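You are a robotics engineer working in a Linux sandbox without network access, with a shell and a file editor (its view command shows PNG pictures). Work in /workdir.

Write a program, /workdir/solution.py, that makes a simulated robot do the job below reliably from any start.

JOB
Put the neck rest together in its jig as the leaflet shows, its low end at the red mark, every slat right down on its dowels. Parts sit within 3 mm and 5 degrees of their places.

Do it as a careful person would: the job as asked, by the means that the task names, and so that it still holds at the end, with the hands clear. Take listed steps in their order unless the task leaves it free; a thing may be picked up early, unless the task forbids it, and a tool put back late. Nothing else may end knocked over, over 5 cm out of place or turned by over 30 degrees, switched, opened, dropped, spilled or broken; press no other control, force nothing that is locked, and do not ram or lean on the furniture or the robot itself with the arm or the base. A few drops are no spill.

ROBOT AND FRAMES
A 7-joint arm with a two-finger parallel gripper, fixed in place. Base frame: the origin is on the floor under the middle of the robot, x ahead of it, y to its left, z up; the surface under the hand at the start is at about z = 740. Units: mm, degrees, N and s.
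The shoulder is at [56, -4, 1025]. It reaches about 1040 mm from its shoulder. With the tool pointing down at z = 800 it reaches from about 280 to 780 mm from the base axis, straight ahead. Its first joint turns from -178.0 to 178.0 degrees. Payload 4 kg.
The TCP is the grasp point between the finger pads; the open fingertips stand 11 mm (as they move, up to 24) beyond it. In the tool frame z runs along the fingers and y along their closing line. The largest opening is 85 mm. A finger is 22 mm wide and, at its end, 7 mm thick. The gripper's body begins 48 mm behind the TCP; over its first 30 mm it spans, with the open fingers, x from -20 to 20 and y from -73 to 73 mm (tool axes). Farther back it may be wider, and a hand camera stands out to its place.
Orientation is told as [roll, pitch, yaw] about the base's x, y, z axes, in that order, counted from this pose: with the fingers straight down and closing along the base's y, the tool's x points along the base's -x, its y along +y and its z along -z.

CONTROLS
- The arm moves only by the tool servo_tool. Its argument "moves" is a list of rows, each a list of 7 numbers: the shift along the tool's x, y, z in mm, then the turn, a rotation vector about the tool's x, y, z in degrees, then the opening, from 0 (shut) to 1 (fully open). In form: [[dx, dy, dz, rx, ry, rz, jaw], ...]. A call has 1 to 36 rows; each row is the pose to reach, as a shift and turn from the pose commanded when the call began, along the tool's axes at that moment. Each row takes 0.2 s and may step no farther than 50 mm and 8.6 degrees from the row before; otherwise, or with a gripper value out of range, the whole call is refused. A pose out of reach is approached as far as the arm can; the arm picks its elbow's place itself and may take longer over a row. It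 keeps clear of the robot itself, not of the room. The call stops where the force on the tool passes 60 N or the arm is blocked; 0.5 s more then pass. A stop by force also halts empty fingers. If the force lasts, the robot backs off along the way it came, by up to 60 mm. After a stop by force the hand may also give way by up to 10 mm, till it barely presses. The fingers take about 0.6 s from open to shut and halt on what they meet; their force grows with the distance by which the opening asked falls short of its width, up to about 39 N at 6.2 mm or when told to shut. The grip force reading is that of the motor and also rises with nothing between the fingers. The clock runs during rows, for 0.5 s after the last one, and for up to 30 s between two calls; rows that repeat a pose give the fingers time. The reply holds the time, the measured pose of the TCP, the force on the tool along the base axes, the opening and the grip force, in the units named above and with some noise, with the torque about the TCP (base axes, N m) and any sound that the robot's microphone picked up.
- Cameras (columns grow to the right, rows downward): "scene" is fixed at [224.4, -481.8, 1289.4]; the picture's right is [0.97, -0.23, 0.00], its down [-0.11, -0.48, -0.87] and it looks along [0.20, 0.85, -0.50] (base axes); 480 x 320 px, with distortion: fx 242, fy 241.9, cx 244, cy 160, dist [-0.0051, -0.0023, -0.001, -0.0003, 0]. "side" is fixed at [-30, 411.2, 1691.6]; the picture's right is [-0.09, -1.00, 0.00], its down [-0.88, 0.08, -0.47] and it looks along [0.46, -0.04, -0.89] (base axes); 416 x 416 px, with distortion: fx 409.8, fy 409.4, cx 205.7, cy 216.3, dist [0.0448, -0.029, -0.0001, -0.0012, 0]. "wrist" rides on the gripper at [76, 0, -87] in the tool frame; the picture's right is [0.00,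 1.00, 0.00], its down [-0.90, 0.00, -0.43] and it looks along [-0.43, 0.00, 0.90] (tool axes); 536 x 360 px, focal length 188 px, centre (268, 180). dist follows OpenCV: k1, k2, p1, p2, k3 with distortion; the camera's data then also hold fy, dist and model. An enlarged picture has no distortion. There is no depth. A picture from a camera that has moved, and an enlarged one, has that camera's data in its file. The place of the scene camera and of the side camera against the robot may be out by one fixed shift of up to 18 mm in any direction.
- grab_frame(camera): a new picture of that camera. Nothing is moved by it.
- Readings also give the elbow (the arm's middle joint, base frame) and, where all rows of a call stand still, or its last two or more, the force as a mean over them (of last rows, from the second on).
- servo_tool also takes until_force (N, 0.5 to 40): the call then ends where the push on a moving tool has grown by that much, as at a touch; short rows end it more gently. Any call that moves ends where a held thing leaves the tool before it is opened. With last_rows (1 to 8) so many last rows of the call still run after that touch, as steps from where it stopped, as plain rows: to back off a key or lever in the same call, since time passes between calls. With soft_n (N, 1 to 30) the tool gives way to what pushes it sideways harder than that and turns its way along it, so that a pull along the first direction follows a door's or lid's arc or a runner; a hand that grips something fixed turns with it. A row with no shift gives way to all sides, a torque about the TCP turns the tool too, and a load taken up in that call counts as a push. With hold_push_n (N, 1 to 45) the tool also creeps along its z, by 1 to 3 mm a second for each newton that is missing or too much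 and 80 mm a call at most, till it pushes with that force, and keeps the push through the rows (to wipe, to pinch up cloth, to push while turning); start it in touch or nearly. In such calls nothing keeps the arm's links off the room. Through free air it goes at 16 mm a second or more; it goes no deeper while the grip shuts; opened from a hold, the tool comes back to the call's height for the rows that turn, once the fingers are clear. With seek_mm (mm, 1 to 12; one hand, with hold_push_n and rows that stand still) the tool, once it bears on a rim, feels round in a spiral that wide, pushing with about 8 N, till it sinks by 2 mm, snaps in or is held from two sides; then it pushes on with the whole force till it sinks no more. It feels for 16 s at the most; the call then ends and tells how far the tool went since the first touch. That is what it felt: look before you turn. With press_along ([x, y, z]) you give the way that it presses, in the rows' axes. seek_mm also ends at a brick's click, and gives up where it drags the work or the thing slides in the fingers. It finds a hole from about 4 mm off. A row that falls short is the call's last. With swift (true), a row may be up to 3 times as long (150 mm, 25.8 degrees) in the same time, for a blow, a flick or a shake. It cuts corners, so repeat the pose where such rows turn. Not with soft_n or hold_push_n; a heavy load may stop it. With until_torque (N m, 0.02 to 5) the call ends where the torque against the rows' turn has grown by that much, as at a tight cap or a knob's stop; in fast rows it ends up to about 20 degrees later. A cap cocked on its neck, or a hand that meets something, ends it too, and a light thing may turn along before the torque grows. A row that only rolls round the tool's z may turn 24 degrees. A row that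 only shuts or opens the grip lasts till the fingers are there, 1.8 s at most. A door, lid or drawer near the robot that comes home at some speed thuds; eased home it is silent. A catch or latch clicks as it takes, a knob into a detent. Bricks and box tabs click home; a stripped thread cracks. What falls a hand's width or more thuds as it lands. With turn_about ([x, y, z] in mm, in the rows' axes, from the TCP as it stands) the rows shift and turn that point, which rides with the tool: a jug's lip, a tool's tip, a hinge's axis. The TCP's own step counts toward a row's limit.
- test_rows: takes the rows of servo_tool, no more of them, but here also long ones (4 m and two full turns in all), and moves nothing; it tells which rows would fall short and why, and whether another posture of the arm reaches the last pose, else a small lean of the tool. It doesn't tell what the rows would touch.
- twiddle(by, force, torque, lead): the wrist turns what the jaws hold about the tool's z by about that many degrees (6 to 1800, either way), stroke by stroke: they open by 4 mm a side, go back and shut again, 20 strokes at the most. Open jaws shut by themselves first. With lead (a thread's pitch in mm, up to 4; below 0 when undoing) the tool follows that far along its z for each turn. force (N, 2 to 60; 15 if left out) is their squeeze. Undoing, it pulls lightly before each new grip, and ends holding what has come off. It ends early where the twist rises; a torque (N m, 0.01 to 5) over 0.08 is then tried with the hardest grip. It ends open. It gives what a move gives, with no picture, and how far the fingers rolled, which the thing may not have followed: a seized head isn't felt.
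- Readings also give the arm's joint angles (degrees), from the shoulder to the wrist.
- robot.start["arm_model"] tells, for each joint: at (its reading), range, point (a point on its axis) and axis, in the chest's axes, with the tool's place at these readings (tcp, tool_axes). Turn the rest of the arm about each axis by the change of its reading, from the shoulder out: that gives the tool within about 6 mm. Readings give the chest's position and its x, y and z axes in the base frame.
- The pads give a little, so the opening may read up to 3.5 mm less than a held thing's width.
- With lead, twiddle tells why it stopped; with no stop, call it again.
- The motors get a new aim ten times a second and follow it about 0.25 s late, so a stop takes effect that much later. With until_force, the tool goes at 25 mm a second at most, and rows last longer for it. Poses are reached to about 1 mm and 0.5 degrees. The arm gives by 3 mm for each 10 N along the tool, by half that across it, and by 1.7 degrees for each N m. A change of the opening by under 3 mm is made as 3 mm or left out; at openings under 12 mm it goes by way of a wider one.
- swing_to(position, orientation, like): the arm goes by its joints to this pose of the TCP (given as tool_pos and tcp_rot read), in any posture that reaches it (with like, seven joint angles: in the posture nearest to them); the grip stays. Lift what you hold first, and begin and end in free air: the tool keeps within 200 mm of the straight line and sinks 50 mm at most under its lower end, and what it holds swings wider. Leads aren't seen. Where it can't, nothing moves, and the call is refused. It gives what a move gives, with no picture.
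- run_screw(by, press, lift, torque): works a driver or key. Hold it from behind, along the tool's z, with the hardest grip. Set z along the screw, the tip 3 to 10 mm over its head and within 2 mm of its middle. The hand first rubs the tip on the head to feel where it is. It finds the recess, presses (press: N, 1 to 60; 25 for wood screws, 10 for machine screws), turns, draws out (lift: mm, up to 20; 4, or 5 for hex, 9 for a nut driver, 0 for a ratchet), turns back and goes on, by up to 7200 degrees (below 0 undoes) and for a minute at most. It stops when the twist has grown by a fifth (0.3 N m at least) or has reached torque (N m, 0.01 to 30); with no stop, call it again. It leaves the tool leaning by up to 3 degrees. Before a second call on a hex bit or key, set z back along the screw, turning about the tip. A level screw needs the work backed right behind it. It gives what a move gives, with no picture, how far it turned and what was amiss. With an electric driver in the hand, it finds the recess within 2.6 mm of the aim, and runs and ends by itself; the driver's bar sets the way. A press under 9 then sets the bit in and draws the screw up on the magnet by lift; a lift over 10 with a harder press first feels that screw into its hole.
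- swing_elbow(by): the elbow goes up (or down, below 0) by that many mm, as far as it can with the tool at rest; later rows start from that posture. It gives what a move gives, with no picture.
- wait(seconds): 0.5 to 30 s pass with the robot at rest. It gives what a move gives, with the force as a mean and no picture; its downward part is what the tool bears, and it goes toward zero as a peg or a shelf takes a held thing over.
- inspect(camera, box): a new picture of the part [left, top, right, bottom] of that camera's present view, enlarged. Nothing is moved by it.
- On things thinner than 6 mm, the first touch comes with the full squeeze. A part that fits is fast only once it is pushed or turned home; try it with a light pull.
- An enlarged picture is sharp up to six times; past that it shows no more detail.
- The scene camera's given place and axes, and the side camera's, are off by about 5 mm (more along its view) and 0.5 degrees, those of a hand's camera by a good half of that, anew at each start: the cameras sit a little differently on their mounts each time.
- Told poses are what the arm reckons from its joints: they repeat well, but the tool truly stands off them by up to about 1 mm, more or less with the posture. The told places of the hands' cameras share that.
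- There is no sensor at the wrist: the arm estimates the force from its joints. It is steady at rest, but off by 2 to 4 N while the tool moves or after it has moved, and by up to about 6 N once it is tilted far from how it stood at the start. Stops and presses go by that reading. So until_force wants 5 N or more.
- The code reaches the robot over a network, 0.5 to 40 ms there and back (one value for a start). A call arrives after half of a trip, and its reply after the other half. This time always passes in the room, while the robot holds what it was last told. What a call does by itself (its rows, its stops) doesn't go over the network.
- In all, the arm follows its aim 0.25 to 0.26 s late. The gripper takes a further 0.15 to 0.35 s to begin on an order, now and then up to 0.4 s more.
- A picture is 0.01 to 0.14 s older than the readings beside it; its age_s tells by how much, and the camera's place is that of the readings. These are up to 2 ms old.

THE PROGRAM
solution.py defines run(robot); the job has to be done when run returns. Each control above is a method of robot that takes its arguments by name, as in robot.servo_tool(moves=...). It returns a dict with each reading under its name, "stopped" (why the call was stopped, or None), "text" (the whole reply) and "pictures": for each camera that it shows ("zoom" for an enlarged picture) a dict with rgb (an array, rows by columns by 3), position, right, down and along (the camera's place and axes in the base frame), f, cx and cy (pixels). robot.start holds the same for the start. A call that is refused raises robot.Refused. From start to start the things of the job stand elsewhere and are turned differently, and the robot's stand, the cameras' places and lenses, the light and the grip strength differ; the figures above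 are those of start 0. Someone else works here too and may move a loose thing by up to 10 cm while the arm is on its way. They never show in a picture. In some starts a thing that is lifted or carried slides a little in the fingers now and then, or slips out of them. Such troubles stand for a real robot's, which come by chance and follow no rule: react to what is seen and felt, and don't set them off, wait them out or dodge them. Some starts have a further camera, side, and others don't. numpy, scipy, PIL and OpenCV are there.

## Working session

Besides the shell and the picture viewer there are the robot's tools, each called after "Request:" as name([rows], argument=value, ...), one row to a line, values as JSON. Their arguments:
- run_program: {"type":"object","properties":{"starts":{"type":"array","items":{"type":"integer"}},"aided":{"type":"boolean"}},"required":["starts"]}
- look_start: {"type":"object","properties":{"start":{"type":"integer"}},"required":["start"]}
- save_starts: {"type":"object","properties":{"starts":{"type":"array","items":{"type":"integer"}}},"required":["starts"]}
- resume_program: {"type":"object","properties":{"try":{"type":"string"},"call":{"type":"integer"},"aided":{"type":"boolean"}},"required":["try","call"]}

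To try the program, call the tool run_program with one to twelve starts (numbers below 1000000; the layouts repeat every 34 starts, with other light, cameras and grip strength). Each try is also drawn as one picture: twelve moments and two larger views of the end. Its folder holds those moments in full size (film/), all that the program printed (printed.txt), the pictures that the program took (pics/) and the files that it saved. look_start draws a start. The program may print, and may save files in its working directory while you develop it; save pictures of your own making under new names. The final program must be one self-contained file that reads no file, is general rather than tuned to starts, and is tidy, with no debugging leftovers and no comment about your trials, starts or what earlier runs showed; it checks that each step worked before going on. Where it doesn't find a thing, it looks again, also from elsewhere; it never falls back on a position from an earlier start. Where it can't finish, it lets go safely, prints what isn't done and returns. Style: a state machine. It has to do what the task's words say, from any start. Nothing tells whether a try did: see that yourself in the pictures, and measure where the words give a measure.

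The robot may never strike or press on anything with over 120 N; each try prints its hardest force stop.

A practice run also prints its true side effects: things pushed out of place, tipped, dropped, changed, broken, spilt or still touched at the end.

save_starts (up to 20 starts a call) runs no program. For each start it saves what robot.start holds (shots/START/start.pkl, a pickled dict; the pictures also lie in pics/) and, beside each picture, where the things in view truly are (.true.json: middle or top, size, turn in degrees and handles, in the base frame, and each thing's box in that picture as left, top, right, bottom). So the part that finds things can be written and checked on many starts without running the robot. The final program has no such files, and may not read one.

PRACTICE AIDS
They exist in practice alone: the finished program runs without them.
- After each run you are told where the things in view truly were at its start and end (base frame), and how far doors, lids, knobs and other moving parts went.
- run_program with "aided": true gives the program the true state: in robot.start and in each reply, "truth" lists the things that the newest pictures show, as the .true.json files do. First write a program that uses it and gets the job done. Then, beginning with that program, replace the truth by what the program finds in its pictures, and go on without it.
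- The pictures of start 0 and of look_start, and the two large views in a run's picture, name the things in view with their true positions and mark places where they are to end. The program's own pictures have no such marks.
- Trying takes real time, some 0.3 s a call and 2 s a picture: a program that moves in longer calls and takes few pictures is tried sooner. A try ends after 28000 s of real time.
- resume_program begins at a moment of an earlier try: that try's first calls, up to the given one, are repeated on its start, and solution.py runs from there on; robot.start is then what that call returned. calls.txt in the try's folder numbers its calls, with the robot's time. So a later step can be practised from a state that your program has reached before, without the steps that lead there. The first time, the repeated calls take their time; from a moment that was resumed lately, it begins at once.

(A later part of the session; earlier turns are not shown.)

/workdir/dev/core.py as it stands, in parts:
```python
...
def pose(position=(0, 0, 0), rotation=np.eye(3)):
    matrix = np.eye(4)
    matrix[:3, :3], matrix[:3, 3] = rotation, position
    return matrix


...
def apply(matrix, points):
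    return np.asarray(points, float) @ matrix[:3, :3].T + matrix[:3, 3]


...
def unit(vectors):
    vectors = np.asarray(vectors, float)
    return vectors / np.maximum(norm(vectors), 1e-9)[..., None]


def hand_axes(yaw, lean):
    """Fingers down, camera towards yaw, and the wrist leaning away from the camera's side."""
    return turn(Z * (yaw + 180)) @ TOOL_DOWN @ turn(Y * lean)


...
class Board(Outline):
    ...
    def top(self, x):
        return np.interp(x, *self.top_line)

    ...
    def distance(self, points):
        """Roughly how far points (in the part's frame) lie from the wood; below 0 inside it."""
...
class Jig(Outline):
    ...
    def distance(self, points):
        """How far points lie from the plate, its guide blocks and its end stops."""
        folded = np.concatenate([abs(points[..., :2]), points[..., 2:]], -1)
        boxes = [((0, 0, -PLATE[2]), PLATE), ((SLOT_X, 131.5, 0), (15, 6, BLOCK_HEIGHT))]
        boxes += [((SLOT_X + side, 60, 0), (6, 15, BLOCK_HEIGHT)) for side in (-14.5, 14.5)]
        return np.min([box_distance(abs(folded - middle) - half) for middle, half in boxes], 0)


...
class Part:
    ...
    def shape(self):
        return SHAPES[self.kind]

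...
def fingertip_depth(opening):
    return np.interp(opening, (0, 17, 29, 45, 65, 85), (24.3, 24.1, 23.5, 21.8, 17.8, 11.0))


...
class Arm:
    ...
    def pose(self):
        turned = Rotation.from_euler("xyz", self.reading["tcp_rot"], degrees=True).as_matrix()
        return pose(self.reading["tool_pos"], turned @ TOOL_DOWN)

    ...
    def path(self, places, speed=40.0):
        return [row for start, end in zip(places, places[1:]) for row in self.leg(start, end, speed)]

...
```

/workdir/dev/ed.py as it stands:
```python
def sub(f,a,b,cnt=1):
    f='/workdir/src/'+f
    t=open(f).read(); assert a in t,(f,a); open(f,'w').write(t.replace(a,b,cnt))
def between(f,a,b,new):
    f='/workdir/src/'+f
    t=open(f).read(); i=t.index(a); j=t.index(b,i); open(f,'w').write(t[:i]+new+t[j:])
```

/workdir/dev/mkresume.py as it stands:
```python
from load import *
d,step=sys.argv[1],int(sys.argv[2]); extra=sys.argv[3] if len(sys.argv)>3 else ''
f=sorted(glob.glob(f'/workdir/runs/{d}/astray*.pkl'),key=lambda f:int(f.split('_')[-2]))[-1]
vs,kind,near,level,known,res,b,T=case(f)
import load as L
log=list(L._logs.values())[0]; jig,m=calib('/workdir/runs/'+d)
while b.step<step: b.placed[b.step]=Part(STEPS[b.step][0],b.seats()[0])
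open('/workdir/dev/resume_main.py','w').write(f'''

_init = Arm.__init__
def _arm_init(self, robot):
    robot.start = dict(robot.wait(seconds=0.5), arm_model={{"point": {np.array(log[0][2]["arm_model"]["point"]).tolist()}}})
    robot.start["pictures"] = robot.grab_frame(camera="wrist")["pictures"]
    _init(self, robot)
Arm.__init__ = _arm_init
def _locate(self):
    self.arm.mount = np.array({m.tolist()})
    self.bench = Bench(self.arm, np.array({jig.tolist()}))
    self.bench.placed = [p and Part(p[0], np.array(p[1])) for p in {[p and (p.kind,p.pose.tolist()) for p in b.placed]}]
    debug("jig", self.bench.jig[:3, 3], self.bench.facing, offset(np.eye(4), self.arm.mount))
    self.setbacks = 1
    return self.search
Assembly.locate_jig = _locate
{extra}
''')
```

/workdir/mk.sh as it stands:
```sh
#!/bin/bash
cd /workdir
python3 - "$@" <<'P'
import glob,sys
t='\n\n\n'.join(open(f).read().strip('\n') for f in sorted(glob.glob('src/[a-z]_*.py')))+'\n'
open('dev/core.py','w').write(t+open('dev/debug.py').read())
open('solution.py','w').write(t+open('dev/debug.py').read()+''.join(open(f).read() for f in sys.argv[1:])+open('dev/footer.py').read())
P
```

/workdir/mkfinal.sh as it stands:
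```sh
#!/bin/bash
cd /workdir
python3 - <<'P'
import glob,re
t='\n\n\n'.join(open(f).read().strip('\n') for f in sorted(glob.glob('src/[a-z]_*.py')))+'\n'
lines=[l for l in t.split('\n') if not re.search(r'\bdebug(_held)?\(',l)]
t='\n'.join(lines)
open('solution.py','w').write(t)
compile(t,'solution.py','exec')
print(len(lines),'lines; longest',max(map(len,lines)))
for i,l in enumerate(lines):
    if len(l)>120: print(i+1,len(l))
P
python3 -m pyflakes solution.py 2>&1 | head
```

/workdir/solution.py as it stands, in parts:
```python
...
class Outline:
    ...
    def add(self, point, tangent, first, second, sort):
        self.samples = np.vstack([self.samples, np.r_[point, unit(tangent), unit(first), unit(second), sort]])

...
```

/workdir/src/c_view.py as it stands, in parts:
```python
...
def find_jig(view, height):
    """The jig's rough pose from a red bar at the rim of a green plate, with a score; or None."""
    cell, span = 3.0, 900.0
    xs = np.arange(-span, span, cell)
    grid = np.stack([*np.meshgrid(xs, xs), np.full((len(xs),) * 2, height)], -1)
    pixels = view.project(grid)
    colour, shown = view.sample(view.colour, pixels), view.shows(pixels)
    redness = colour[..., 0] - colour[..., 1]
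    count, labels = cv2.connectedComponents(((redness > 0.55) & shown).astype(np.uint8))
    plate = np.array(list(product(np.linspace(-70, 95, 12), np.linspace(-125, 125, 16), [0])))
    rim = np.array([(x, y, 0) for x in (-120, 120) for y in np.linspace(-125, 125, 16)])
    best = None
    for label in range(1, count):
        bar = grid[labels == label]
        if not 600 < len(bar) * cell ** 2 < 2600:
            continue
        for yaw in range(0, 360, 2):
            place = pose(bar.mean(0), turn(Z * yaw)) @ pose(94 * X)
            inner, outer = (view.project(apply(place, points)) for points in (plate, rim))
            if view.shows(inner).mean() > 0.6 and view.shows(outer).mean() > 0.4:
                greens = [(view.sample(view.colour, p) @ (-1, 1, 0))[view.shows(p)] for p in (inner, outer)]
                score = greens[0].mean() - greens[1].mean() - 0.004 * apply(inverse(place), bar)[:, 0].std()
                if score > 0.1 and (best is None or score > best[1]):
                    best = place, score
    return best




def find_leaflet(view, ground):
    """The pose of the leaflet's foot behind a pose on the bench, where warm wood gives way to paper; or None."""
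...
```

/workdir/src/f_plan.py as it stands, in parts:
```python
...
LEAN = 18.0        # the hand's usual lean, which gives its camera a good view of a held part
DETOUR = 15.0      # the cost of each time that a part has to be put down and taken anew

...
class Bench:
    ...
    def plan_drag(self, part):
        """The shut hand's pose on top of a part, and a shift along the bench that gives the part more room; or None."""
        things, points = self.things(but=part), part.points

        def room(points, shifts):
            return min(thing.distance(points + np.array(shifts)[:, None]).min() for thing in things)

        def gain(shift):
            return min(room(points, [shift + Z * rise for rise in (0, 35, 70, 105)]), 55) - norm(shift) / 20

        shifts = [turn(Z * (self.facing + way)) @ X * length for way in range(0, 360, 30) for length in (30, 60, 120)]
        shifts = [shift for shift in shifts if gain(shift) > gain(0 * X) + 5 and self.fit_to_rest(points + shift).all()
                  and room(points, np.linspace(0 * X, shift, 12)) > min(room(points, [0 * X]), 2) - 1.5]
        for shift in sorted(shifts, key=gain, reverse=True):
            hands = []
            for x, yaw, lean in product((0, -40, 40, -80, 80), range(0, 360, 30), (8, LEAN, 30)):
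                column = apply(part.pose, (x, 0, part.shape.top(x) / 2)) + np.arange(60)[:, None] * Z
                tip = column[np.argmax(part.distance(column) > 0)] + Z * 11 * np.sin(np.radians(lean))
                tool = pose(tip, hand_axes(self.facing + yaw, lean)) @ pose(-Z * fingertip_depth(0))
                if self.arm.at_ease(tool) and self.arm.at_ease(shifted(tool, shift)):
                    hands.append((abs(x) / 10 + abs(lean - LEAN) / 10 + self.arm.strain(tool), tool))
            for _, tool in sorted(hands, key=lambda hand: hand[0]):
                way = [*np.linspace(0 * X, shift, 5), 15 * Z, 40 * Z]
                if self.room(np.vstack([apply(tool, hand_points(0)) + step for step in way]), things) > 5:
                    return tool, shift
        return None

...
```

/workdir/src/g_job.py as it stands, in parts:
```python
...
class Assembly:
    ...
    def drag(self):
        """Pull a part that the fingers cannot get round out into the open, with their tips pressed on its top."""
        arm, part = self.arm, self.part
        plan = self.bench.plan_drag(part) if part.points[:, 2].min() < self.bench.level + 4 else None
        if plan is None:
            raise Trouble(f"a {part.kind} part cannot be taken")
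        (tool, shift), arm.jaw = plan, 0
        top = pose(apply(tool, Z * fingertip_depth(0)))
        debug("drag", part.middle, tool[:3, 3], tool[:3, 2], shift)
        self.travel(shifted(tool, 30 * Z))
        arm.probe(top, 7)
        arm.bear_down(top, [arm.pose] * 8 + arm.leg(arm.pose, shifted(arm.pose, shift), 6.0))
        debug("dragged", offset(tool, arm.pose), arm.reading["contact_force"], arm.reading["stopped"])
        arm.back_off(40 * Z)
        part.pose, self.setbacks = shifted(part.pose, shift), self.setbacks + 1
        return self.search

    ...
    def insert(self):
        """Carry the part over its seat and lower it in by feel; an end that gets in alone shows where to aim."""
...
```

Request:
resume_program(try="037_start7", call=495, aided=true)

```text
start 7: the program ran to its end; ended at 1400 s after 64 calls; force stops 0; side effects: none; picture: runs/041_start7/film.png
truly, at the start (base frame, mm): notched stretcher middle [469.0, 178.0, 754.0], turned -6.0 degrees; notched stretcher middle [457.0, 223.0, 754.0], turned 0.0 degrees; dowelled cheek middle [466.0, 402.0, 793.0], turned -87.0 degrees; dowelled cheek middle [457.0, 468.0, 793.0], turned -86.0 degrees; pale drilled slat middle [452.0, -199.0, 747.0], turned -2.0 degrees; dark drilled slat middle [455.0, -363.0, 747.0], turned -1.0 degrees; pale drilled slat middle [456.0, -262.0, 747.0], turned 1.0 degrees; pale drilled slat middle [470.0, -308.0, 747.0], turned 0.0 degrees; pale drilled slat middle [437.0, 269.0, 747.0], turned -1.0 degrees; dark drilled slat middle [446.0, 344.0, 747.0], turned 3.0 degrees; pale drilled slat middle [503.0, -462.0, 747.0], turned -19.0 degrees
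truly, at the end (base frame, mm): notched stretcher middle [545.0, 0.0, 766.0], turned 90.0 degrees; notched stretcher middle [405.0, 0.0, 766.0], turned -90.0 degrees; dowelled cheek middle [475.0, -100.0, 805.0], turned -90.0 degrees; dowelled cheek middle [474.0, 100.0, 805.0], turned -90.0 degrees; pale drilled slat middle [590.0, 0.0, 851.0], turned 90.0 degrees; dark drilled slat middle [397.0, 0.0, 798.0], turned -90.0 degrees; pale drilled slat middle [509.0, 0.0, 835.0], turned -90.0 degrees; pale drilled slat middle [472.0, 0.0, 820.0], turned -90.0 degrees; pale drilled slat middle [435.0, 0.0, 807.0], turned -90.0 degrees; dark drilled slat middle [549.0, 0.0, 847.0], turned -90.0 degrees; pale drilled slat middle [358.0, 0.0, 793.0], turned -90.0 degrees
```

```bash
cd /workdir; cut -c1-220 runs/041*/debug.txt | sed -n 8,30p
```

```text
[9] route 10.0 6.0 20 29
[13] survey [('pale', [60.0, 164.0, -12.0])] []
[17] leaflet [276.   0.   0.   0.   0.  -4.] 0.16
[17] == step 10 pale [533.61 165.16 739.7 ] roll -0.0 hand [115.92   0.    27.05] [ 0.17 -0.   -0.98] 39.0 31.85 False 0 0
[19] approach [-0.5  -0.32 -0.    0.    0.    0.07] 0.61 [17.2, 39.1, -1.2, 79.9, 4.7, 51.7, -19.6]
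[21] approach [ 0.23  0.03 -0.    0.    0.   -0.03] 0.42 [16.9, 49.3, -0.5, 80.4, 4.9, 40.9, -19.6]
[22] down [ 0.62 -0.55  0.37  0.37  0.1  -0.42] 40.0
[23] shut 28.8 28.7 [ 0.75 -0.55  0.19  0.37  0.2  -0.42]
[24] taken [-0.1   0.22 -0.   -0.    0.    0.21] 0.16
[24] HELD pale [533.52 164.92 747.14] 1.35 0.0
[24]    truth pale drilled slat in part [ 0.46 -0.93  0.86] in tool [ 0.6   0.93 -0.77] -179.0 0
[24] slide [ 0.  0. -0.]
[25] put down at [ 15. 210. -12.] 0.0 0.0
[27] in hand [ 0.    0.   -0.55] 0.08 [ -1.16   0.06 -14.07  -0.02  -4.2    0.21] 0.18 28.8
[27] HELD pale [488.39 211.06 772.94] 0.29 0.0
[27]    truth pale drilled slat in part [ 0.6  -1.06  0.05] in tool [0.6  1.06 0.05] -180.0 0
[28] set [23.5, 49.2, 0.8, 87.4, 5.7, 34.1, -27.0]
[28] HELD pale [489.39 210.96 747.14] 0.31 0.0
[28]    truth pale drilled slat in part [ 0.6  -0.96  0.85] in tool [ 0.74  0.96 -0.74] -180.0 0
[37]    flat 0.42 0.43 0.78
[37]    confirm 0.66 0.65 1.0
[37] astray pale [488.15 212.07 739.7 ] -0.15 0.0 0.43 [0.42 0.4  0.39 0.39 0.39 0.39]
[37]    flat 0.42 0.43 0.86
```

```bash
cd /workdir/dev && python3 mkresume.py 037_start7 10 "find_leaflet = lambda *a: None" && cd .. && ./mk.sh dev/resume_main.py && tail -30 solution.py | cut -c1-150
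```

```text
# ---- development recorder (not part of the program)
import pickle as _pickle, time as _time, traceback as _tb
class _Rec:
    def __init__(s, robot):
        s._r = robot; s.start = robot.start; s.Refused = robot.Refused; s.log = [('start', {}, robot.start)]
    def __getattr__(s, name):
        f = getattr(s._r, name)
        def call(**kw):
            r = f(**kw); s.log.append((name, kw, r)); return r
        return call
_run = run
def run(robot):
    rec = _Rec(robot); _REC.append(rec)
    try:
        _run(rec)
    finally:
        import cv2 as _cv
        out = []
        for n, kw, r in rec.log:
            r = dict(r); r['pictures'] = {k: {**p, 'rgb': _cv.imencode('.png', p['rgb'])[1]} for k, p in r.get('pictures', {}).items()}
            out.append((n, kw, r))
        _pickle.dump(out, open('rec.pkl', 'wb'))

_fa = find_astray
def find_astray(views, kind, near, bench, known):
    r = _fa(views, kind, near, bench, known)
    log = _REC[0].log
    ids = [i for i, (n, kw, x) in enumerate(log) if n in ('inspect', 'grab_frame')][-len(views):]
    _pickle.dump((ids, kind, near, bench.level, [(p.kind, p.pose) for p in known], r and r.pose), open(f'astray_{len(log)}_{kind}.pkl', 'wb'))
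    return r
```

Request:
resume_program(try="037_start7", call=495, aided=true)

```text
start 7: the program ran to its end; ended at 1508 s after 99 calls; force stops 0; side effects: none; picture: runs/042_start7/film.png
truly, at the start (base frame, mm): notched stretcher middle [469.0, 178.0, 754.0], turned -6.0 degrees; notched stretcher middle [457.0, 223.0, 754.0], turned 0.0 degrees; dowelled cheek middle [466.0, 402.0, 793.0], turned -87.0 degrees; dowelled cheek middle [457.0, 468.0, 793.0], turned -86.0 degrees; pale drilled slat middle [452.0, -199.0, 747.0], turned -2.0 degrees; dark drilled slat middle [455.0, -363.0, 747.0], turned -1.0 degrees; pale drilled slat middle [456.0, -262.0, 747.0], turned 1.0 degrees; pale drilled slat middle [470.0, -308.0, 747.0], turned 0.0 degrees; pale drilled slat middle [437.0, 269.0, 747.0], turned -1.0 degrees; dark drilled slat middle [446.0, 344.0, 747.0], turned 3.0 degrees; pale drilled slat middle [503.0, -462.0, 747.0], turned -19.0 degrees
truly, at the end (base frame, mm): notched stretcher middle [545.0, 0.0, 766.0], turned 90.0 degrees; notched stretcher middle [405.0, 0.0, 766.0], turned -90.0 degrees; dowelled cheek middle [475.0, -100.0, 805.0], turned -90.0 degrees; dowelled cheek middle [474.0, 100.0, 805.0], turned -90.0 degrees; pale drilled slat middle [590.0, -1.0, 851.0], turned 90.0 degrees; dark drilled slat middle [397.0, 0.0, 798.0], turned -90.0 degrees; pale drilled slat middle [509.0, 0.0, 835.0], turned -90.0 degrees; pale drilled slat middle [472.0, 0.0, 820.0], turned -90.0 degrees; pale drilled slat middle [435.0, 0.0, 807.0], turned -90.0 degrees; dark drilled slat middle [549.0, 0.0, 847.0], turned -90.0 degrees; pale drilled slat middle [358.0, 0.0, 793.0], turned -90.0 degrees
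In state 'locate_leaflet': the leaflet is not to be seen
```

```bash
cd /workdir; cut -c1-220 runs/042*/debug.txt | grep -E "drag|survey|TROUBLE|== step|pressed"
```

```text
[13] survey [('pale', [60.0, 164.0, -12.0])] []
[17] TROUBLE locate_leaflet the leaflet is not to be seen  time: 1265.9 | tool_pos: [586.5, 99.7, 1144.0] | tcp_rot: [1.4, 7.1, -179.5] | contact_force: [1.2, 0.7, -0.6] | mean force: [1.08, 0.55, -0.9] | moment: [-0.23,
[24] survey [('pale', [60.0, 164.0, -12.0])] []
[24] drag [533.31 164.97 747.2 ] [533.29 172.48 781.71] [ 0.   -0.31 -0.95] [-60.27 103.77   0.  ]
[29] dragged [-97.64  59.44 -17.84   0.15  -0.1   -0.14] [-1.7, -0.4, 0.0] None
[37] survey [('pale', [44.0, 179.0, -12.0])] []
[37] drag [517.14 180.04 747.2 ] [513.37 186.54 781.71] [ 0.16 -0.27 -0.95] [-30.14  51.88   0.  ]
[42] dragged [-61.22   0.6   -7.16  -0.12  -0.1   -0.24] [-0.5, 0.2, 1.6] None
[50] survey [('pale', [23.0, 198.0, -12.0])] []
[50] == step 10 pale [497.05 199.25 739.7 ] roll 0.0 hand [112.74   0.    31.25] [ 0.31 -0.   -0.95] 39.0 31.56 False 0 0
[71] survey [('pale', [15.0, 257.0, -12.0])] []
[71] == step 10 pale [488.62 257.57 739.7 ] roll -0.0 hand [-4.08  0.   27.05] [ 0.17 -0.   -0.98] 39.0 3.28 True 0 0
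[91] pressed 0.33
```

```bash
cd /workdir; python3 - <<'P'
import sys; sys.path.insert(0,'dev')
from ed import *
sub('f_plan.py','''                column = apply(part.pose, (x, 0, part.shape.top(x) / 2)) + np.arange(60)[:, None] * Z
                tip = column[np.argmax(part.distance(column) > 0)] + Z * 11 * np.sin(np.radians(lean))
                tool = pose(tip, hand_axes(self.facing + yaw, lean)) @ pose(-Z * fingertip_depth(0))
''','''                column = apply(part.pose, (x, 0, part.shape.top(x) / 2)) - 4 * unit(shift) + np.arange(60)[:, None] * Z
                touch = column[np.argmax(part.distance(column) > 0)]
                tool = pose(touch, hand_axes(self.facing + yaw, lean)) @ pose(-HEEL)
''')
sub('f_plan.py','''DETOUR = 15.0      #''','''HEEL = np.array([-11, 0, fingertip_depth(0)])    # the lowest edge of the shut, leaning fingers
DETOUR = 15.0      #''')
sub('g_job.py','top = pose(apply(tool, Z * fingertip_depth(0)))','top = pose(apply(tool, HEEL))')
P
sed -n 1,8p src/f_plan.py; ./mk.sh dev/resume_main.py
```

```text
# ----------------------------------------------------------------------------- ways to hold a part

LEAN = 18.0        # the hand's usual lean, which gives its camera a good view of a held part
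HEEL = np.array([-11, 0, fingertip_depth(0)])    # the lowest edge of the shut, leaning fingers
DETOUR = 15.0      # the cost of each time that a part has to be put down and taken anew


@dataclass(eq=False)
```

Request:
resume_program(try="037_start7", call=495, aided=true)

```text
start 7: the program ran to its end; ended at 1386 s after 61 calls; force stops 0; side effects: none; picture: runs/043_start7/film.png
truly, at the start (base frame, mm): notched stretcher middle [469.0, 178.0, 754.0], turned -6.0 degrees; notched stretcher middle [457.0, 223.0, 754.0], turned 0.0 degrees; dowelled cheek middle [466.0, 402.0, 793.0], turned -87.0 degrees; dowelled cheek middle [457.0, 468.0, 793.0], turned -86.0 degrees; pale drilled slat middle [452.0, -199.0, 747.0], turned -2.0 degrees; dark drilled slat middle [455.0, -363.0, 747.0], turned -1.0 degrees; pale drilled slat middle [456.0, -262.0, 747.0], turned 1.0 degrees; pale drilled slat middle [470.0, -308.0, 747.0], turned 0.0 degrees; pale drilled slat middle [437.0, 269.0, 747.0], turned -1.0 degrees; dark drilled slat middle [446.0, 344.0, 747.0], turned 3.0 degrees; pale drilled slat middle [503.0, -462.0, 747.0], turned -19.0 degrees
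truly, at the end (base frame, mm): notched stretcher middle [545.0, 0.0, 766.0], turned 90.0 degrees; notched stretcher middle [405.0, 0.0, 766.0], turned -90.0 degrees; dowelled cheek middle [475.0, -100.0, 805.0], turned -90.0 degrees; dowelled cheek middle [474.0, 100.0, 805.0], turned -90.0 degrees; pale drilled slat middle [590.0, 0.0, 851.0], turned 90.0 degrees; dark drilled slat middle [397.0, 0.0, 798.0], turned -90.0 degrees; pale drilled slat middle [509.0, 0.0, 835.0], turned -90.0 degrees; pale drilled slat middle [472.0, 0.0, 820.0], turned -90.0 degrees; pale drilled slat middle [435.0, 0.0, 807.0], turned -90.0 degrees; dark drilled slat middle [549.0, 0.0, 847.0], turned -90.0 degrees; pale drilled slat middle [358.0, 0.0, 793.0], turned -90.0 degrees
In state 'locate_leaflet': the leaflet is not to be seen
```

```bash
cd /workdir; cut -c1-220 runs/043*/debug.txt | grep -E "drag|survey|TROUBLE|== step|pressed"
```

```text
[13] survey [('pale', [59.0, 164.0, -12.0])] []
[17] TROUBLE locate_leaflet the leaflet is not to be seen  time: 1265.8 | tool_pos: [587.0, 99.4, 1144.2] | tcp_rot: [1.0, 7.2, -179.6] | contact_force: [1.0, 0.1, -1.2] | mean force: [1.15, 0.18, -1.18] | moment: [-0.13
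[24] survey [('pale', [59.0, 164.0, -12.0])] []
[24] drag [533.07 164.98 747.2 ] [535.07 164.15 781.74] [ 0.   -0.5  -0.87] [-60.27 103.77   0.  ]
[29] dragged [-87.29  60.1  -53.23   0.27   0.     0.22] [-1.6, 0.1, -0.5] None
[37] survey [('pale', [1.0, 266.0, -12.0])] []
[37] == step 10 pale [474.37 266.84 739.7 ] roll -0.0 hand [-7.26  0.   27.75] [ 0.31 -0.   -0.95] 39.0 3.1 True 0 0
[54] pressed 0.47
```

```bash
cd /workdir; python3 - <<'P'
import sys; sys.path.insert(0,'dev')
from ed import *
sub('c_view.py','    return best\n\n\n\n\ndef find_leaflet','    return best\n\n\ndef find_leaflet')
P
./mkfinal.sh; python3 - <<'P'
import ast,re
src=open('/workdir/solution.py').read(); tree=ast.parse(src)
for f in ast.walk(tree):
    if isinstance(f,ast.FunctionDef):
        st={n.id for n in ast.walk(f) if isinstance(n,ast.Name) and isinstance(n.ctx,ast.Store)}|{a.arg for a in f.args.args}
        ld={n.id for n in ast.walk(f) if isinstance(n,ast.Name) and isinstance(n.ctx,ast.Load)}
        u=st-ld-{'_','self'}
        if u: print('unused local',f.name,u)
names=set()
for n in ast.walk(tree):
    if isinstance(n,(ast.FunctionDef,ast.ClassDef)): names.add(n.name)
for n in tree.body:
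    if isinstance(n,ast.Assign):
        names|={x.id for t in n.targets for x in ast.walk(t) if isinstance(x,ast.Name)}
    if isinstance(n,(ast.Import,ast.ImportFrom)): names|={(a.asname or a.name) for a in n.names}
for nm in sorted(names):
    if len(re.findall(r'\b'+nm+r'\b',src))<2: print('unused',nm)
import builtins
allst={n.id for n in ast.walk(tree) if isinstance(n,ast.Name) and isinstance(n.ctx,ast.Store)}|{a.arg for n in ast.walk(tree) if isinstance(n,ast.arguments) for a in n.args+n.kwonlyargs+[x for x in (n.vararg,n.kwarg) if x]}|names|set(dir(builtins))|{n.name for n in ast.walk(tree) if isinstance(n,ast.ExceptHandler)}
print('undefined',{n.id for n in ast.walk(tree) if isinstance(n,ast.Name)}-allst)
print(re.findall(r'.*(?:debug|truth|open\(|pickle|print\().*',src))
print('triple blanks',len(re.findall(r'\n\n\n\n',src)))
P
grep -n "#" solution.py | cut -c1-170
```

```text
1828 lines; longest 120
python3.13: No module named pyflakes
unused local contains {'margin'}
undefined set()
['        print("Not done:", ", ".join(f"part {k + 1} ({STEPS[k][0]})" for k, part in enumerate(placed) if not part))', '                print(f"In state \'{state.__name__}\': {trouble}")']
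triple blanks 0
17:# ----------------------------------------------------------------------------- poses
103:# ----------------------------------------------------------------------------- the kit
105:PLATE = (104.0, 139.0, 12.0)       # the jig's half depth, half width and thickness
107:SLOT_X, NOTCH_Y = 70.0, 100.0      # where stretchers and cheeks sit in the jig
110:SLAT_COLOURS = ("pale", "dark", "pale", "pale", "pale", "dark", "pale")   # from the low end
118:SHARP, ROUNDED, INNER = 0, 1, 2    # an edge shows always, only as outline, or only with both faces
298:# ----------------------------------------------------------------------------- the hand
301:WRIST_LENGTH = 309.5               # from the wrist's centre to the TCP
328:        spacings = (9, 7, 21) if block[:, 2].max() > -45 else (21, 21, 21)    # closer on the fingers and their links
341:# ----------------------------------------------------------------------------- pictures
390:    STEP = 0.5           # pixels between samples across an edge
391:    FAINT = 0.035        # the least contrast that counts as an edge
408:        self.scale = apply(inverse(view.camera) @ place, self.points)[:, 2] / view.focal    # mm per pixel
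541:# ----------------------------------------------------------------------------- finding parts
558:    spot = cv2.getStructuringElement(cv2.MORPH_ELLIPSE, (2 * round(view.focal / 100) + 1,) * 2)   # a dowel's shadow
606:ON_A_LEVEL = (8, 8, 0, 0, 0, 4)      # how far a guess at a standing part's pose may be out
654:# ----------------------------------------------------------------------------- finding a part in any pose
791:    # A known part that this one would hide must not be seen better than it.
798:# ----------------------------------------------------------------------------- the arm
801:WRIST_REACH = (285.0, 729.0)         # how near and how far the wrist's centre may be from the shoulder
802:GIVE = 0.75                          # mm for each N, while the arm keeps up a push
1017:# ----------------------------------------------------------------------------- ways to hold a part
1019:LEAN = 18.0        # the hand's usual lean, which gives its camera a good view of a held part
1020:HEEL = np.array([-11, 0, fingertip_depth(0)])    # the lowest edge of the shut, leaning fingers
1021:DETOUR = 15.0      # the cost of each time that a part has to be put down and taken anew
1026:    hand: np.ndarray       # the tool's pose in the part's frame
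1027:    span: float            # of the wood between the open fingers
1028:    width: float           # and the least that it may be between the shut ones
1029:    taken_at: float        # the part's roll when it is taken
1030:    left_at: float         # and when it is put down
1032:    direct: bool = False   # whether the part can go straight into the jig, held like this
1083:# ----------------------------------------------------------------------------- the bench and what is on it
1128:        self.leaflet = None    # the pose of its foot, once that has been needed and found
1338:# ----------------------------------------------------------------------------- the job
1340:BENCH_LEVEL = 740.0                   # roughly, till the jig has been touched
1342:                     (0, 10, 230))    # yaw, lean and distance
1344:          [(-40, 560), (-40, 200)], [(-40, -200), (-40, -560)], [(0, -90), (0, 90)]]   # pairs of spots by the jig
1345:# Heights over a seat: to hover, to begin feeling, to go down to, and under which both ends count as in.
1347:SAG = {STRETCHER: 12, CHEEK: 42, SLAT: 6}   # how far a part can slide down between the fingers, less the usual gap
1348:SEEN = 0.15                           # the least agreement of a picture with a part's pose
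1349:MAX_SETBACKS = 16                     # troubles and detours in one step
1357:        self.part = self.grasp = self.seat = None    # what is being handled, how, and where it is to go
1358:        self.grip = None                             # the part's pose in the tool's frame, while it is held
1360:        self.failed = None                           # the state that met the last trouble
1362:    # -- the hand and what it holds
1471:    # -- finding things
1526:    # -- states
1739:        part.pose = blend(part.pose, place, 0.4)    # a joint's play is less than a picture's error
```

Request:
run_program(starts=[204,205,206,207,208,209,210,211,212,213,214,215])

```text
start 204: the program ran to its end; ended at 590 s after 297 calls; force stops 0; side effects: none; picture: runs/044_start204/film.png
truly, at the start (base frame, mm): notched stretcher middle [443.0, 486.0, 754.0], turned -137.0 degrees; notched stretcher middle [354.0, 466.0, 754.0], turned 45.0 degrees; dowelled cheek middle [291.0, 624.0, 793.0], turned -45.0 degrees; dowelled cheek middle [170.0, 617.0, 793.0], turned -49.0 degrees; pale drilled slat middle [661.0, 178.0, 747.0], turned 49.0 degrees; dark drilled slat middle [766.0, 35.0, 747.0], turned 44.0 degrees; pale drilled slat middle [719.0, 152.0, 747.0], turned 44.0 degrees; pale drilled slat middle [712.0, 61.0, 747.0], turned 46.0 degrees; pale drilled slat middle [344.0, 536.0, 747.0], turned -133.0 degrees; dark drilled slat middle [268.0, 538.0, 747.0], turned 45.0 degrees; pale drilled slat middle [877.0, 36.0, 747.0], turned 34.0 degrees
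truly, at the end (base frame, mm): notched stretcher middle [563.0, 350.0, 766.0], turned 135.0 degrees; notched stretcher middle [464.0, 251.0, 766.0], turned -45.0 degrees; dowelled cheek middle [584.0, 230.0, 805.0], turned -45.0 degrees; dowelled cheek middle [443.0, 371.0, 805.0], turned -45.0 degrees; pale drilled slat middle [431.0, 218.0, 793.0], turned -45.0 degrees; dark drilled slat middle [566.0, 353.0, 847.0], turned -45.0 degrees; pale drilled slat middle [486.0, 273.0, 807.0], turned -45.0 degrees; pale drilled slat middle [538.0, 325.0, 835.0], turned -45.0 degrees; pale drilled slat middle [512.0, 299.0, 820.0], turned 135.0 degrees; dark drilled slat middle [459.0, 246.0, 798.0], turned -45.0 degrees; pale drilled slat middle [596.0, 382.0, 851.0], turned -45.0 degrees
In state 'insert': the part slipped out of the fingers
In state 'take': the part slipped out of the fingers

start 205: the program ran to its end; ended at 580 s after 298 calls; force stops 0; side effects: none; picture: runs/044_start205/film.png
truly, at the start (base frame, mm): notched stretcher middle [476.0, 372.0, 754.0], turned 1.0 degrees; notched stretcher middle [552.0, 406.0, 754.0], turned 0.0 degrees; dowelled cheek middle [493.0, 592.0, 793.0], turned -94.0 degrees; dowelled cheek middle [598.0, 665.0, 793.0], turned -92.0 degrees; pale drilled slat middle [516.0, 18.0, 747.0], turned -4.0 degrees; dark drilled slat middle [520.0, -167.0, 747.0], turned 0.0 degrees; pale drilled slat middle [553.0, -45.0, 747.0], turned 2.0 degrees; pale drilled slat middle [480.0, -105.0, 747.0], turned 2.0 degrees; pale drilled slat middle [509.0, 486.0, 747.0], turned 0.0 degrees; dark drilled slat middle [520.0, 541.0, 747.0], turned 0.0 degrees; pale drilled slat middle [650.0,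 -272.0, 747.0], turned 21.0 degrees
truly, at the end (base frame, mm): notched stretcher middle [595.0, 200.0, 766.0], turned 90.0 degrees; notched stretcher middle [455.0, 200.0, 766.0], turned 90.0 degrees; dowelled cheek middle [525.0, 100.0, 805.0], turned -90.0 degrees; dowelled cheek middle [525.0, 300.0, 805.0], turned -90.0 degrees; pale drilled slat middle [409.0, 200.0, 793.0], turned 90.0 degrees; dark drilled slat middle [600.0, 200.0, 847.0], turned 90.0 degrees; pale drilled slat middle [486.0, 200.0, 807.0], turned -90.0 degrees; pale drilled slat middle [641.0, 200.0, 851.0], turned 90.0 degrees; pale drilled slat middle [560.0, 200.0, 835.0], turned -90.0 degrees; dark drilled slat middle [448.0, 200.0, 798.0], turned -90.0 degrees; pale drilled slat middle [523.0, 200.0, 820.0], turned -90.0 degrees; leaflet middle [873.0, 242.0, 873.0], turned -98.0 degrees

start 206: the program ran to its end; ended at 536 s after 285 calls; force stops 0; side effects: none; picture: runs/044_start206/film.png
truly, at the start (base frame, mm): notched stretcher middle [296.0, 485.0, 754.0], turned 50.0 degrees; notched stretcher middle [241.0, 494.0, 754.0], turned 45.0 degrees; dowelled cheek middle [136.0, 617.0, 793.0], turned -44.0 degrees; dowelled cheek middle [69.0, 679.0, 793.0], turned -61.0 degrees; pale drilled slat middle [510.0, 182.0, 747.0], turned 36.0 degrees; dark drilled slat middle [705.0, 108.0, 747.0], turned 37.0 degrees; pale drilled slat middle [579.0, 156.0, 747.0], turned 45.0 degrees; pale drilled slat middle [589.0, 94.0, 747.0], turned 43.0 degrees; pale drilled slat middle [259.0, 588.0, 747.0], turned 50.0 degrees; dark drilled slat middle [168.0, 585.0, 747.0], turned 45.0 degrees; pale drilled slat middle [719.0, -8.0, 747.0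], turned -124.0 degrees
truly, at the end (base frame, mm): notched stretcher middle [456.0, 385.0, 766.0], turned -45.0 degrees; notched stretcher middle [357.0, 286.0, 766.0], turned -45.0 degrees; dowelled cheek middle [478.0, 265.0, 805.0], turned -45.0 degrees; dowelled cheek middle [336.0, 406.0, 805.0], turned -45.0 degrees; pale drilled slat middle [325.0, 253.0, 793.0], turned -45.0 degrees; dark drilled slat middle [352.0, 281.0, 798.0], turned -45.0 degrees; pale drilled slat middle [379.0, 308.0, 807.0], turned -45.0 degrees; pale drilled slat middle [431.0, 361.0, 835.0], turned -45.0 degrees; pale drilled slat middle [405.0, 334.0, 820.0], turned -45.0 degrees; dark drilled slat middle [460.0, 388.0, 847.0], turned -45.0 degrees; pale drilled slat middle [489.0, 417.0, 851.0], turned 135.0 degrees; leaflet middle [678.0, 558.0, 873.0], turned -45.0 degrees
In state 'approach': the part is no longer where it was seen

start 207: the program ran to its end; ended at 484 s after 261 calls; force stops 0; side effects: none; picture: runs/044_start207/film.png
truly, at the start (base frame, mm): notched stretcher middle [355.0, 459.0, 754.0], turned 41.0 degrees; notched stretcher middle [289.0, 469.0, 754.0], turned -136.0 degrees; dowelled cheek middle [179.0, 590.0, 793.0], turned -46.0 degrees; dowelled cheek middle [192.0, 734.0, 793.0], turned -51.0 degrees; pale drilled slat middle [615.0, 207.0, 747.0], turned -133.0 degrees; dark drilled slat middle [758.0, 67.0, 747.0], turned -130.0 degrees; pale drilled slat middle [640.0, 157.0, 747.0], turned 45.0 degrees; pale drilled slat middle [748.0, 185.0, 747.0], turned 41.0 degrees; pale drilled slat middle [260.0, 528.0, 747.0], turned 47.0 degrees; dark drilled slat middle [233.0, 574.0, 747.0], turned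 45.0 degrees; pale drilled slat middle [835.0, 25.0, 747.0], turned 46.0 degrees
truly, at the end (base frame, mm): notched stretcher middle [527.0, 385.0, 766.0], turned -45.0 degrees; notched stretcher middle [428.0, 287.0, 766.0], turned 135.0 degrees; dowelled cheek middle [548.0, 265.0, 805.0], turned -45.0 degrees; dowelled cheek middle [407.0, 407.0, 805.0], turned -45.0 degrees; pale drilled slat middle [395.0, 254.0, 793.0], turned 135.0 degrees; dark drilled slat middle [423.0, 281.0, 798.0], turned 135.0 degrees; pale drilled slat middle [450.0, 308.0, 807.0], turned -45.0 degrees; pale drilled slat middle [476.0, 334.0, 820.0], turned -45.0 degrees; pale drilled slat middle [560.0, 417.0, 851.0], turned -45.0 degrees; dark drilled slat middle [530.0, 388.0, 847.0], turned -45.0 degrees; pale drilled slat middle [502.0, 360.0, 835.0], turned -45.0 degrees

start 208: the program ran to its end; ended at 551 s after 283 calls; force stops 0; side effects: none; picture: runs/044_start208/film.png
truly, at the start (base frame, mm): notched stretcher middle [321.0, 511.0, 754.0], turned 41.0 degrees; notched stretcher middle [293.0, 559.0, 754.0], turned 49.0 degrees; dowelled cheek middle [183.0, 668.0, 793.0], turned -41.0 degrees; dowelled cheek middle [153.0, 744.0, 793.0], turned -40.0 degrees; pale drilled slat middle [630.0, 279.0, 747.0], turned 44.0 degrees; dark drilled slat middle [715.0, 142.0, 747.0], turned 43.0 degrees; pale drilled slat middle [628.0, 198.0, 747.0], turned 47.0 degrees; pale drilled slat middle [623.0, 121.0, 747.0], turned 44.0 degrees; pale drilled slat middle [312.0, 649.0, 747.0], turned 43.0 degrees; dark drilled slat middle [197.0, 609.0, 747.0], turned 45.0 degrees; pale drilled slat middle [796.0, 72.0, 747.0], turned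 30.0 degrees
truly, at the end (base frame, mm): notched stretcher middle [492.0, 421.0, 766.0], turned -45.0 degrees; notched stretcher middle [393.0, 322.0, 766.0], turned -45.0 degrees; dowelled cheek middle [513.0, 301.0, 805.0], turned -45.0 degrees; dowelled cheek middle [372.0, 442.0, 805.0], turned -45.0 degrees; pale drilled slat middle [360.0, 289.0, 793.0], turned -45.0 degrees; dark drilled slat middle [387.0, 317.0, 798.0], turned -45.0 degrees; pale drilled slat middle [467.0, 396.0, 835.0], turned -45.0 degrees; pale drilled slat middle [524.0, 453.0, 851.0], turned -45.0 degrees; pale drilled slat middle [441.0, 370.0, 820.0], turned -45.0 degrees; dark drilled slat middle [495.0, 424.0, 847.0], turned -45.0 degrees; pale drilled slat middle [414.0, 344.0, 807.0], turned -45.0 degrees; leaflet middle [669.0, 607.0, 873.0], turned -47.0 degrees
In state 'approach': the part is no longer where it was seen

start 209: the program ran to its end; ended at 501 s after 271 calls; force stops 0; side effects: none; picture: runs/044_start209/film.png
truly, at the start (base frame, mm): notched stretcher middle [430.0, 17.0, 754.0], turned 0.0 degrees; notched stretcher middle [435.0, 69.0, 754.0], turned -1.0 degrees; dowelled cheek middle [425.0, 240.0, 793.0], turned -88.0 degrees; dowelled cheek middle [461.0, 314.0, 793.0], turned -84.0 degrees; pale drilled slat middle [430.0, -333.0, 747.0], turned -4.0 degrees; dark drilled slat middle [437.0, -515.0, 747.0], turned 178.0 degrees; pale drilled slat middle [499.0, -406.0, 747.0], turned 2.0 degrees; pale drilled slat middle [470.0, -458.0, 747.0], turned 0.0 degrees; pale drilled slat middle [456.0, 128.0, 747.0], turned -2.0 degrees; dark drilled slat middle [470.0, 191.0, 747.0], turned 0.0 degrees; pale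 drilled slat middle [433.0, -628.0, 747.0], turned 20.0 degrees
truly, at the end (base frame, mm): notched stretcher middle [545.0, -150.0, 766.0], turned -90.0 degrees; notched stretcher middle [405.0, -150.0, 766.0], turned -90.0 degrees; dowelled cheek middle [475.0, -50.0, 805.0], turned -90.0 degrees; dowelled cheek middle [474.0, -250.0, 805.0], turned -90.0 degrees; pale drilled slat middle [358.0, -150.0, 793.0], turned -90.0 degrees; dark drilled slat middle [397.0, -150.0, 798.0], turned -90.0 degrees; pale drilled slat middle [435.0, -151.0, 807.0], turned 90.0 degrees; pale drilled slat middle [472.0, -151.0, 820.0], turned 90.0 degrees; pale drilled slat middle [510.0, -151.0, 835.0], turned 90.0 degrees; dark drilled slat middle [549.0, -150.0, 847.0], turned -90.0 degrees; pale drilled slat middle [590.0, -150.0, 851.0], turned -90.0 degrees

start 210: the program ran to its end; ended at 661 s after 320 calls; force stops 0; side effects: none; picture: runs/044_start210/film.png
truly, at the start (base frame, mm): notched stretcher middle [490.0, 522.0, 754.0], turned 39.0 degrees; notched stretcher middle [389.0, 526.0, 754.0], turned 45.0 degrees; dowelled cheek middle [255.0, 590.0, 793.0], turned -46.0 degrees; dowelled cheek middle [284.0, 698.0, 793.0], turned -40.0 degrees; pale drilled slat middle [657.0, 192.0, 747.0], turned 50.0 degrees; dark drilled slat middle [824.0, 101.0, 747.0], turned 43.0 degrees; pale drilled slat middle [729.0, 164.0, 747.0], turned 47.0 degrees; pale drilled slat middle [776.0, 132.0, 747.0], turned 47.0 degrees; pale drilled slat middle [359.0, 560.0, 747.0], turned 43.0 degrees; dark drilled slat middle [303.0, 574.0, 747.0], turned 45.0 degrees; pale drilled slat middle [921.0, 59.0, 747.0], turned -134.0 degrees
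truly, at the end (base frame, mm): notched stretcher middle [598.0, 386.0, 766.0], turned -45.0 degrees; notched stretcher middle [499.0, 287.0, 766.0], turned -45.0 degrees; dowelled cheek middle [619.0, 266.0, 805.0], turned -45.0 degrees; dowelled cheek middle [478.0, 407.0, 805.0], turned -45.0 degrees; pale drilled slat middle [466.0, 254.0, 793.0], turned -45.0 degrees; dark drilled slat middle [494.0, 281.0, 798.0], turned -45.0 degrees; pale drilled slat middle [521.0, 308.0, 807.0], turned -45.0 degrees; pale drilled slat middle [547.0, 334.0, 820.0], turned -45.0 degrees; pale drilled slat middle [573.0, 361.0, 835.0], turned -45.0 degrees; dark drilled slat middle [601.0, 389.0, 847.0], turned -45.0 degrees; pale drilled slat middle [630.0, 418.0, 851.0], turned 135.0 degrees
In state 'insert': the part slipped out of the fingers

start 211: the program ran to its end; ended at 543 s after 279 calls; force stops 0; side effects: none; picture: runs/044_start211/film.png
truly, at the start (base frame, mm): notched stretcher middle [469.0, 178.0, 754.0], turned -6.0 degrees; notched stretcher middle [457.0, 223.0, 754.0], turned 0.0 degrees; dowelled cheek middle [466.0, 402.0, 793.0], turned -87.0 degrees; dowelled cheek middle [457.0, 468.0, 793.0], turned -86.0 degrees; pale drilled slat middle [452.0, -199.0, 747.0], turned -2.0 degrees; dark drilled slat middle [455.0, -363.0, 747.0], turned -1.0 degrees; pale drilled slat middle [456.0, -262.0, 747.0], turned 1.0 degrees; pale drilled slat middle [470.0, -308.0, 747.0], turned 0.0 degrees; pale drilled slat middle [437.0, 269.0, 747.0], turned -1.0 degrees; dark drilled slat middle [446.0, 344.0, 747.0], turned 3.0 degrees; pale drilled slat middle [503.0, -462.0, 747.0], turned -19.0 degrees
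truly, at the end (base frame, mm): notched stretcher middle [545.0, 0.0, 766.0], turned 90.0 degrees; notched stretcher middle [405.0, 0.0, 766.0], turned 90.0 degrees; dowelled cheek middle [474.0, -100.0, 805.0], turned -90.0 degrees; dowelled cheek middle [475.0, 100.0, 805.0], turned -90.0 degrees; pale drilled slat middle [358.0, 1.0, 793.0], turned -90.0 degrees; dark drilled slat middle [397.0, 1.0, 798.0], turned 90.0 degrees; pale drilled slat middle [590.0, 0.0, 851.0], turned 90.0 degrees; pale drilled slat middle [509.0, 0.0, 835.0], turned 90.0 degrees; pale drilled slat middle [472.0, 0.0, 820.0], turned 90.0 degrees; dark drilled slat middle [549.0, -1.0, 847.0], turned 90.0 degrees; pale drilled slat middle [435.0, 0.0, 807.0], turned 90.0 degrees

start 212: the program ran to its end; ended at 513 s after 269 calls; force stops 0; side effects: none; picture: runs/044_start212/film.png
truly, at the start (base frame, mm): notched stretcher middle [473.0, 76.0, 754.0], turned -1.0 degrees; notched stretcher middle [442.0, 115.0, 754.0], turned 0.0 degrees; dowelled cheek middle [464.0, 290.0, 793.0], turned -86.0 degrees; dowelled cheek middle [530.0, 353.0, 793.0], turned -90.0 degrees; pale drilled slat middle [474.0, -274.0, 747.0], turned 174.0 degrees; dark drilled slat middle [489.0, -464.0, 747.0], turned 2.0 degrees; pale drilled slat middle [571.0, -346.0, 747.0], turned 5.0 degrees; pale drilled slat middle [445.0, -408.0, 747.0], turned 1.0 degrees; pale drilled slat middle [442.0, 179.0, 747.0], turned 5.0 degrees; dark drilled slat middle [470.0, 241.0, 747.0], turned 0.0 degrees; pale drilled slat middle [531.0, -590.0, 747.0], turned 18.0 degrees
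truly, at the end (base frame, mm): notched stretcher middle [545.0, -100.0, 766.0], turned -90.0 degrees; notched stretcher middle [405.0, -100.0, 766.0], turned -90.0 degrees; dowelled cheek middle [475.0, -200.0, 805.0], turned -90.0 degrees; dowelled cheek middle [475.0, 0.0, 805.0], turned -90.0 degrees; pale drilled slat middle [358.0, -100.0, 793.0], turned 90.0 degrees; dark drilled slat middle [397.0, -100.0, 798.0], turned -90.0 degrees; pale drilled slat middle [435.0, -100.0, 807.0], turned 90.0 degrees; pale drilled slat middle [472.0, -100.0, 820.0], turned 90.0 degrees; pale drilled slat middle [510.0, -100.0, 835.0], turned 90.0 degrees; dark drilled slat middle [549.0, -100.0, 847.0], turned -90.0 degrees; pale drilled slat middle [590.0, -100.0, 851.0], turned -90.0 degrees

start 213: the program ran to its end; ended at 498 s after 268 calls; force stops 0; side effects: none; picture: runs/044_start213/film.png
truly, at the start (base frame, mm): notched stretcher middle [253.0, 519.0, 754.0], turned 43.0 degrees; notched stretcher middle [213.0, 541.0, 754.0], turned 42.0 degrees; dowelled cheek middle [122.0, 685.0, 793.0], turned -44.0 degrees; dowelled cheek middle [167.0, 787.0, 793.0], turned -44.0 degrees; pale drilled slat middle [552.0, 298.0, 747.0], turned 45.0 degrees; dark drilled slat middle [707.0, 199.0, 747.0], turned 45.0 degrees; pale drilled slat middle [582.0, 226.0, 747.0], turned 47.0 degrees; pale drilled slat middle [626.0, 198.0, 747.0], turned 46.0 degrees; pale drilled slat middle [194.0, 608.0, 747.0], turned 46.0 degrees; dark drilled slat middle [146.0, 638.0, 747.0], turned 45.0 degrees; pale drilled slat middle [723.0, 85.0, 747.0], turned 32.0 degrees; leaflet middle [748.0, 578.0, 873.0], turned -48.0 degrees
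truly, at the end (base frame, mm): notched stretcher middle [456.0, 456.0, 766.0], turned 135.0 degrees; notched stretcher middle [357.0, 358.0, 766.0], turned 135.0 degrees; dowelled cheek middle [478.0, 336.0, 805.0], turned -45.0 degrees; dowelled cheek middle [336.0, 478.0, 805.0], turned -45.0 degrees; pale drilled slat middle [324.0, 325.0, 793.0], turned 135.0 degrees; dark drilled slat middle [352.0, 353.0, 798.0], turned 135.0 degrees; pale drilled slat middle [431.0, 432.0, 835.0], turned 135.0 degrees; pale drilled slat middle [489.0, 489.0, 851.0], turned 135.0 degrees; pale drilled slat middle [405.0, 406.0, 820.0], turned 135.0 degrees; dark drilled slat middle [459.0, 460.0, 847.0], turned 135.0 degrees; pale drilled slat middle [379.0, 379.0, 807.0], turned 135.0 degrees

start 214: the program ran to its end; ended at 556 s after 290 calls; force stops 0; side effects: none; picture: runs/044_start214/film.png
truly, at the start (base frame, mm): notched stretcher middle [419.0, 29.0, 754.0], turned -3.0 degrees; notched stretcher middle [487.0, 78.0, 754.0], turned -3.0 degrees; dowelled cheek middle [470.0, 244.0, 793.0], turned -87.0 degrees; dowelled cheek middle [471.0, 338.0, 793.0], turned -98.0 degrees; pale drilled slat middle [502.0, -326.0, 747.0], turned -167.0 degrees; dark drilled slat middle [510.0, -544.0, 747.0], turned -6.0 degrees; pale drilled slat middle [534.0, -410.0, 747.0], turned 0.0 degrees; pale drilled slat middle [498.0, -457.0, 747.0], turned -1.0 degrees; pale drilled slat middle [474.0, 126.0, 747.0], turned 1.0 degrees; dark drilled slat middle [443.0, 189.0, 747.0], turned -177.0 degrees; pale drilled slat middle [433.0, -618.0, 747.0], turned 2.0 degrees; leaflet middle [796.0, -123.0, 873.0], turned -100.0 degrees
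truly, at the end (base frame, mm): notched stretcher middle [545.0, -151.0, 766.0], turned -90.0 degrees; notched stretcher middle [405.0, -151.0, 766.0], turned -90.0 degrees; dowelled cheek middle [474.0, -51.0, 805.0], turned -90.0 degrees; dowelled cheek middle [475.0, -251.0, 805.0], turned -90.0 degrees; pale drilled slat middle [358.0, -151.0, 793.0], turned 90.0 degrees; dark drilled slat middle [397.0, -151.0, 798.0], turned 90.0 degrees; pale drilled slat middle [472.0, -151.0, 820.0], turned 90.0 degrees; pale drilled slat middle [509.0, -151.0, 835.0], turned 90.0 degrees; pale drilled slat middle [590.0, -151.0, 851.0], turned -90.0 degrees; dark drilled slat middle [549.0, -151.0, 847.0], turned 90.0 degrees; pale drilled slat middle [435.0, -151.0, 807.0], turned 90.0 degrees; leaflet middle [796.0, -123.0, 873.0], turned -100.0 degrees
In state 'insert': the part slipped out of the fingers

start 215: the program ran to its end; ended at 582 s after 290 calls; force stops 0; side effects: none; picture: runs/044_start215/film.png
truly, at the start (base frame, mm): notched stretcher middle [428.0, 464.0, 754.0], turned 40.0 degrees; notched stretcher middle [407.0, 517.0, 754.0], turned -138.0 degrees; dowelled cheek middle [266.0, 612.0, 793.0], turned -42.0 degrees; dowelled cheek middle [213.0, 681.0, 793.0], turned -30.0 degrees; pale drilled slat middle [731.0, 263.0, 747.0], turned -127.0 degrees; dark drilled slat middle [789.0, 64.0, 747.0], turned 47.0 degrees; pale drilled slat middle [739.0, 159.0, 747.0], turned 45.0 degrees; pale drilled slat middle [762.0, 115.0, 747.0], turned 45.0 degrees; pale drilled slat middle [398.0, 582.0, 747.0], turned 45.0 degrees; dark drilled slat middle [318.0, 581.0, 747.0], turned 48.0 degrees; pale drilled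 slat middle [910.0, 99.0, 747.0], turned 41.0 degrees
truly, at the end (base frame, mm): notched stretcher middle [598.0, 386.0, 766.0], turned -45.0 degrees; notched stretcher middle [499.0, 287.0, 766.0], turned 135.0 degrees; dowelled cheek middle [478.0, 407.0, 805.0], turned -45.0 degrees; dowelled cheek middle [619.0, 266.0, 805.0], turned -45.0 degrees; pale drilled slat middle [466.0, 254.0, 793.0], turned 135.0 degrees; dark drilled slat middle [600.0, 389.0, 847.0], turned -45.0 degrees; pale drilled slat middle [547.0, 335.0, 820.0], turned -45.0 degrees; pale drilled slat middle [573.0, 361.0, 835.0], turned -45.0 degrees; pale drilled slat middle [521.0, 309.0, 807.0], turned -45.0 degrees; dark drilled slat middle [493.0, 282.0, 798.0], turned -45.0 degrees; pale drilled slat middle [630.0, 418.0, 851.0], turned -45.0 degrees
In state 'approach': the part is no longer where it was seen
```

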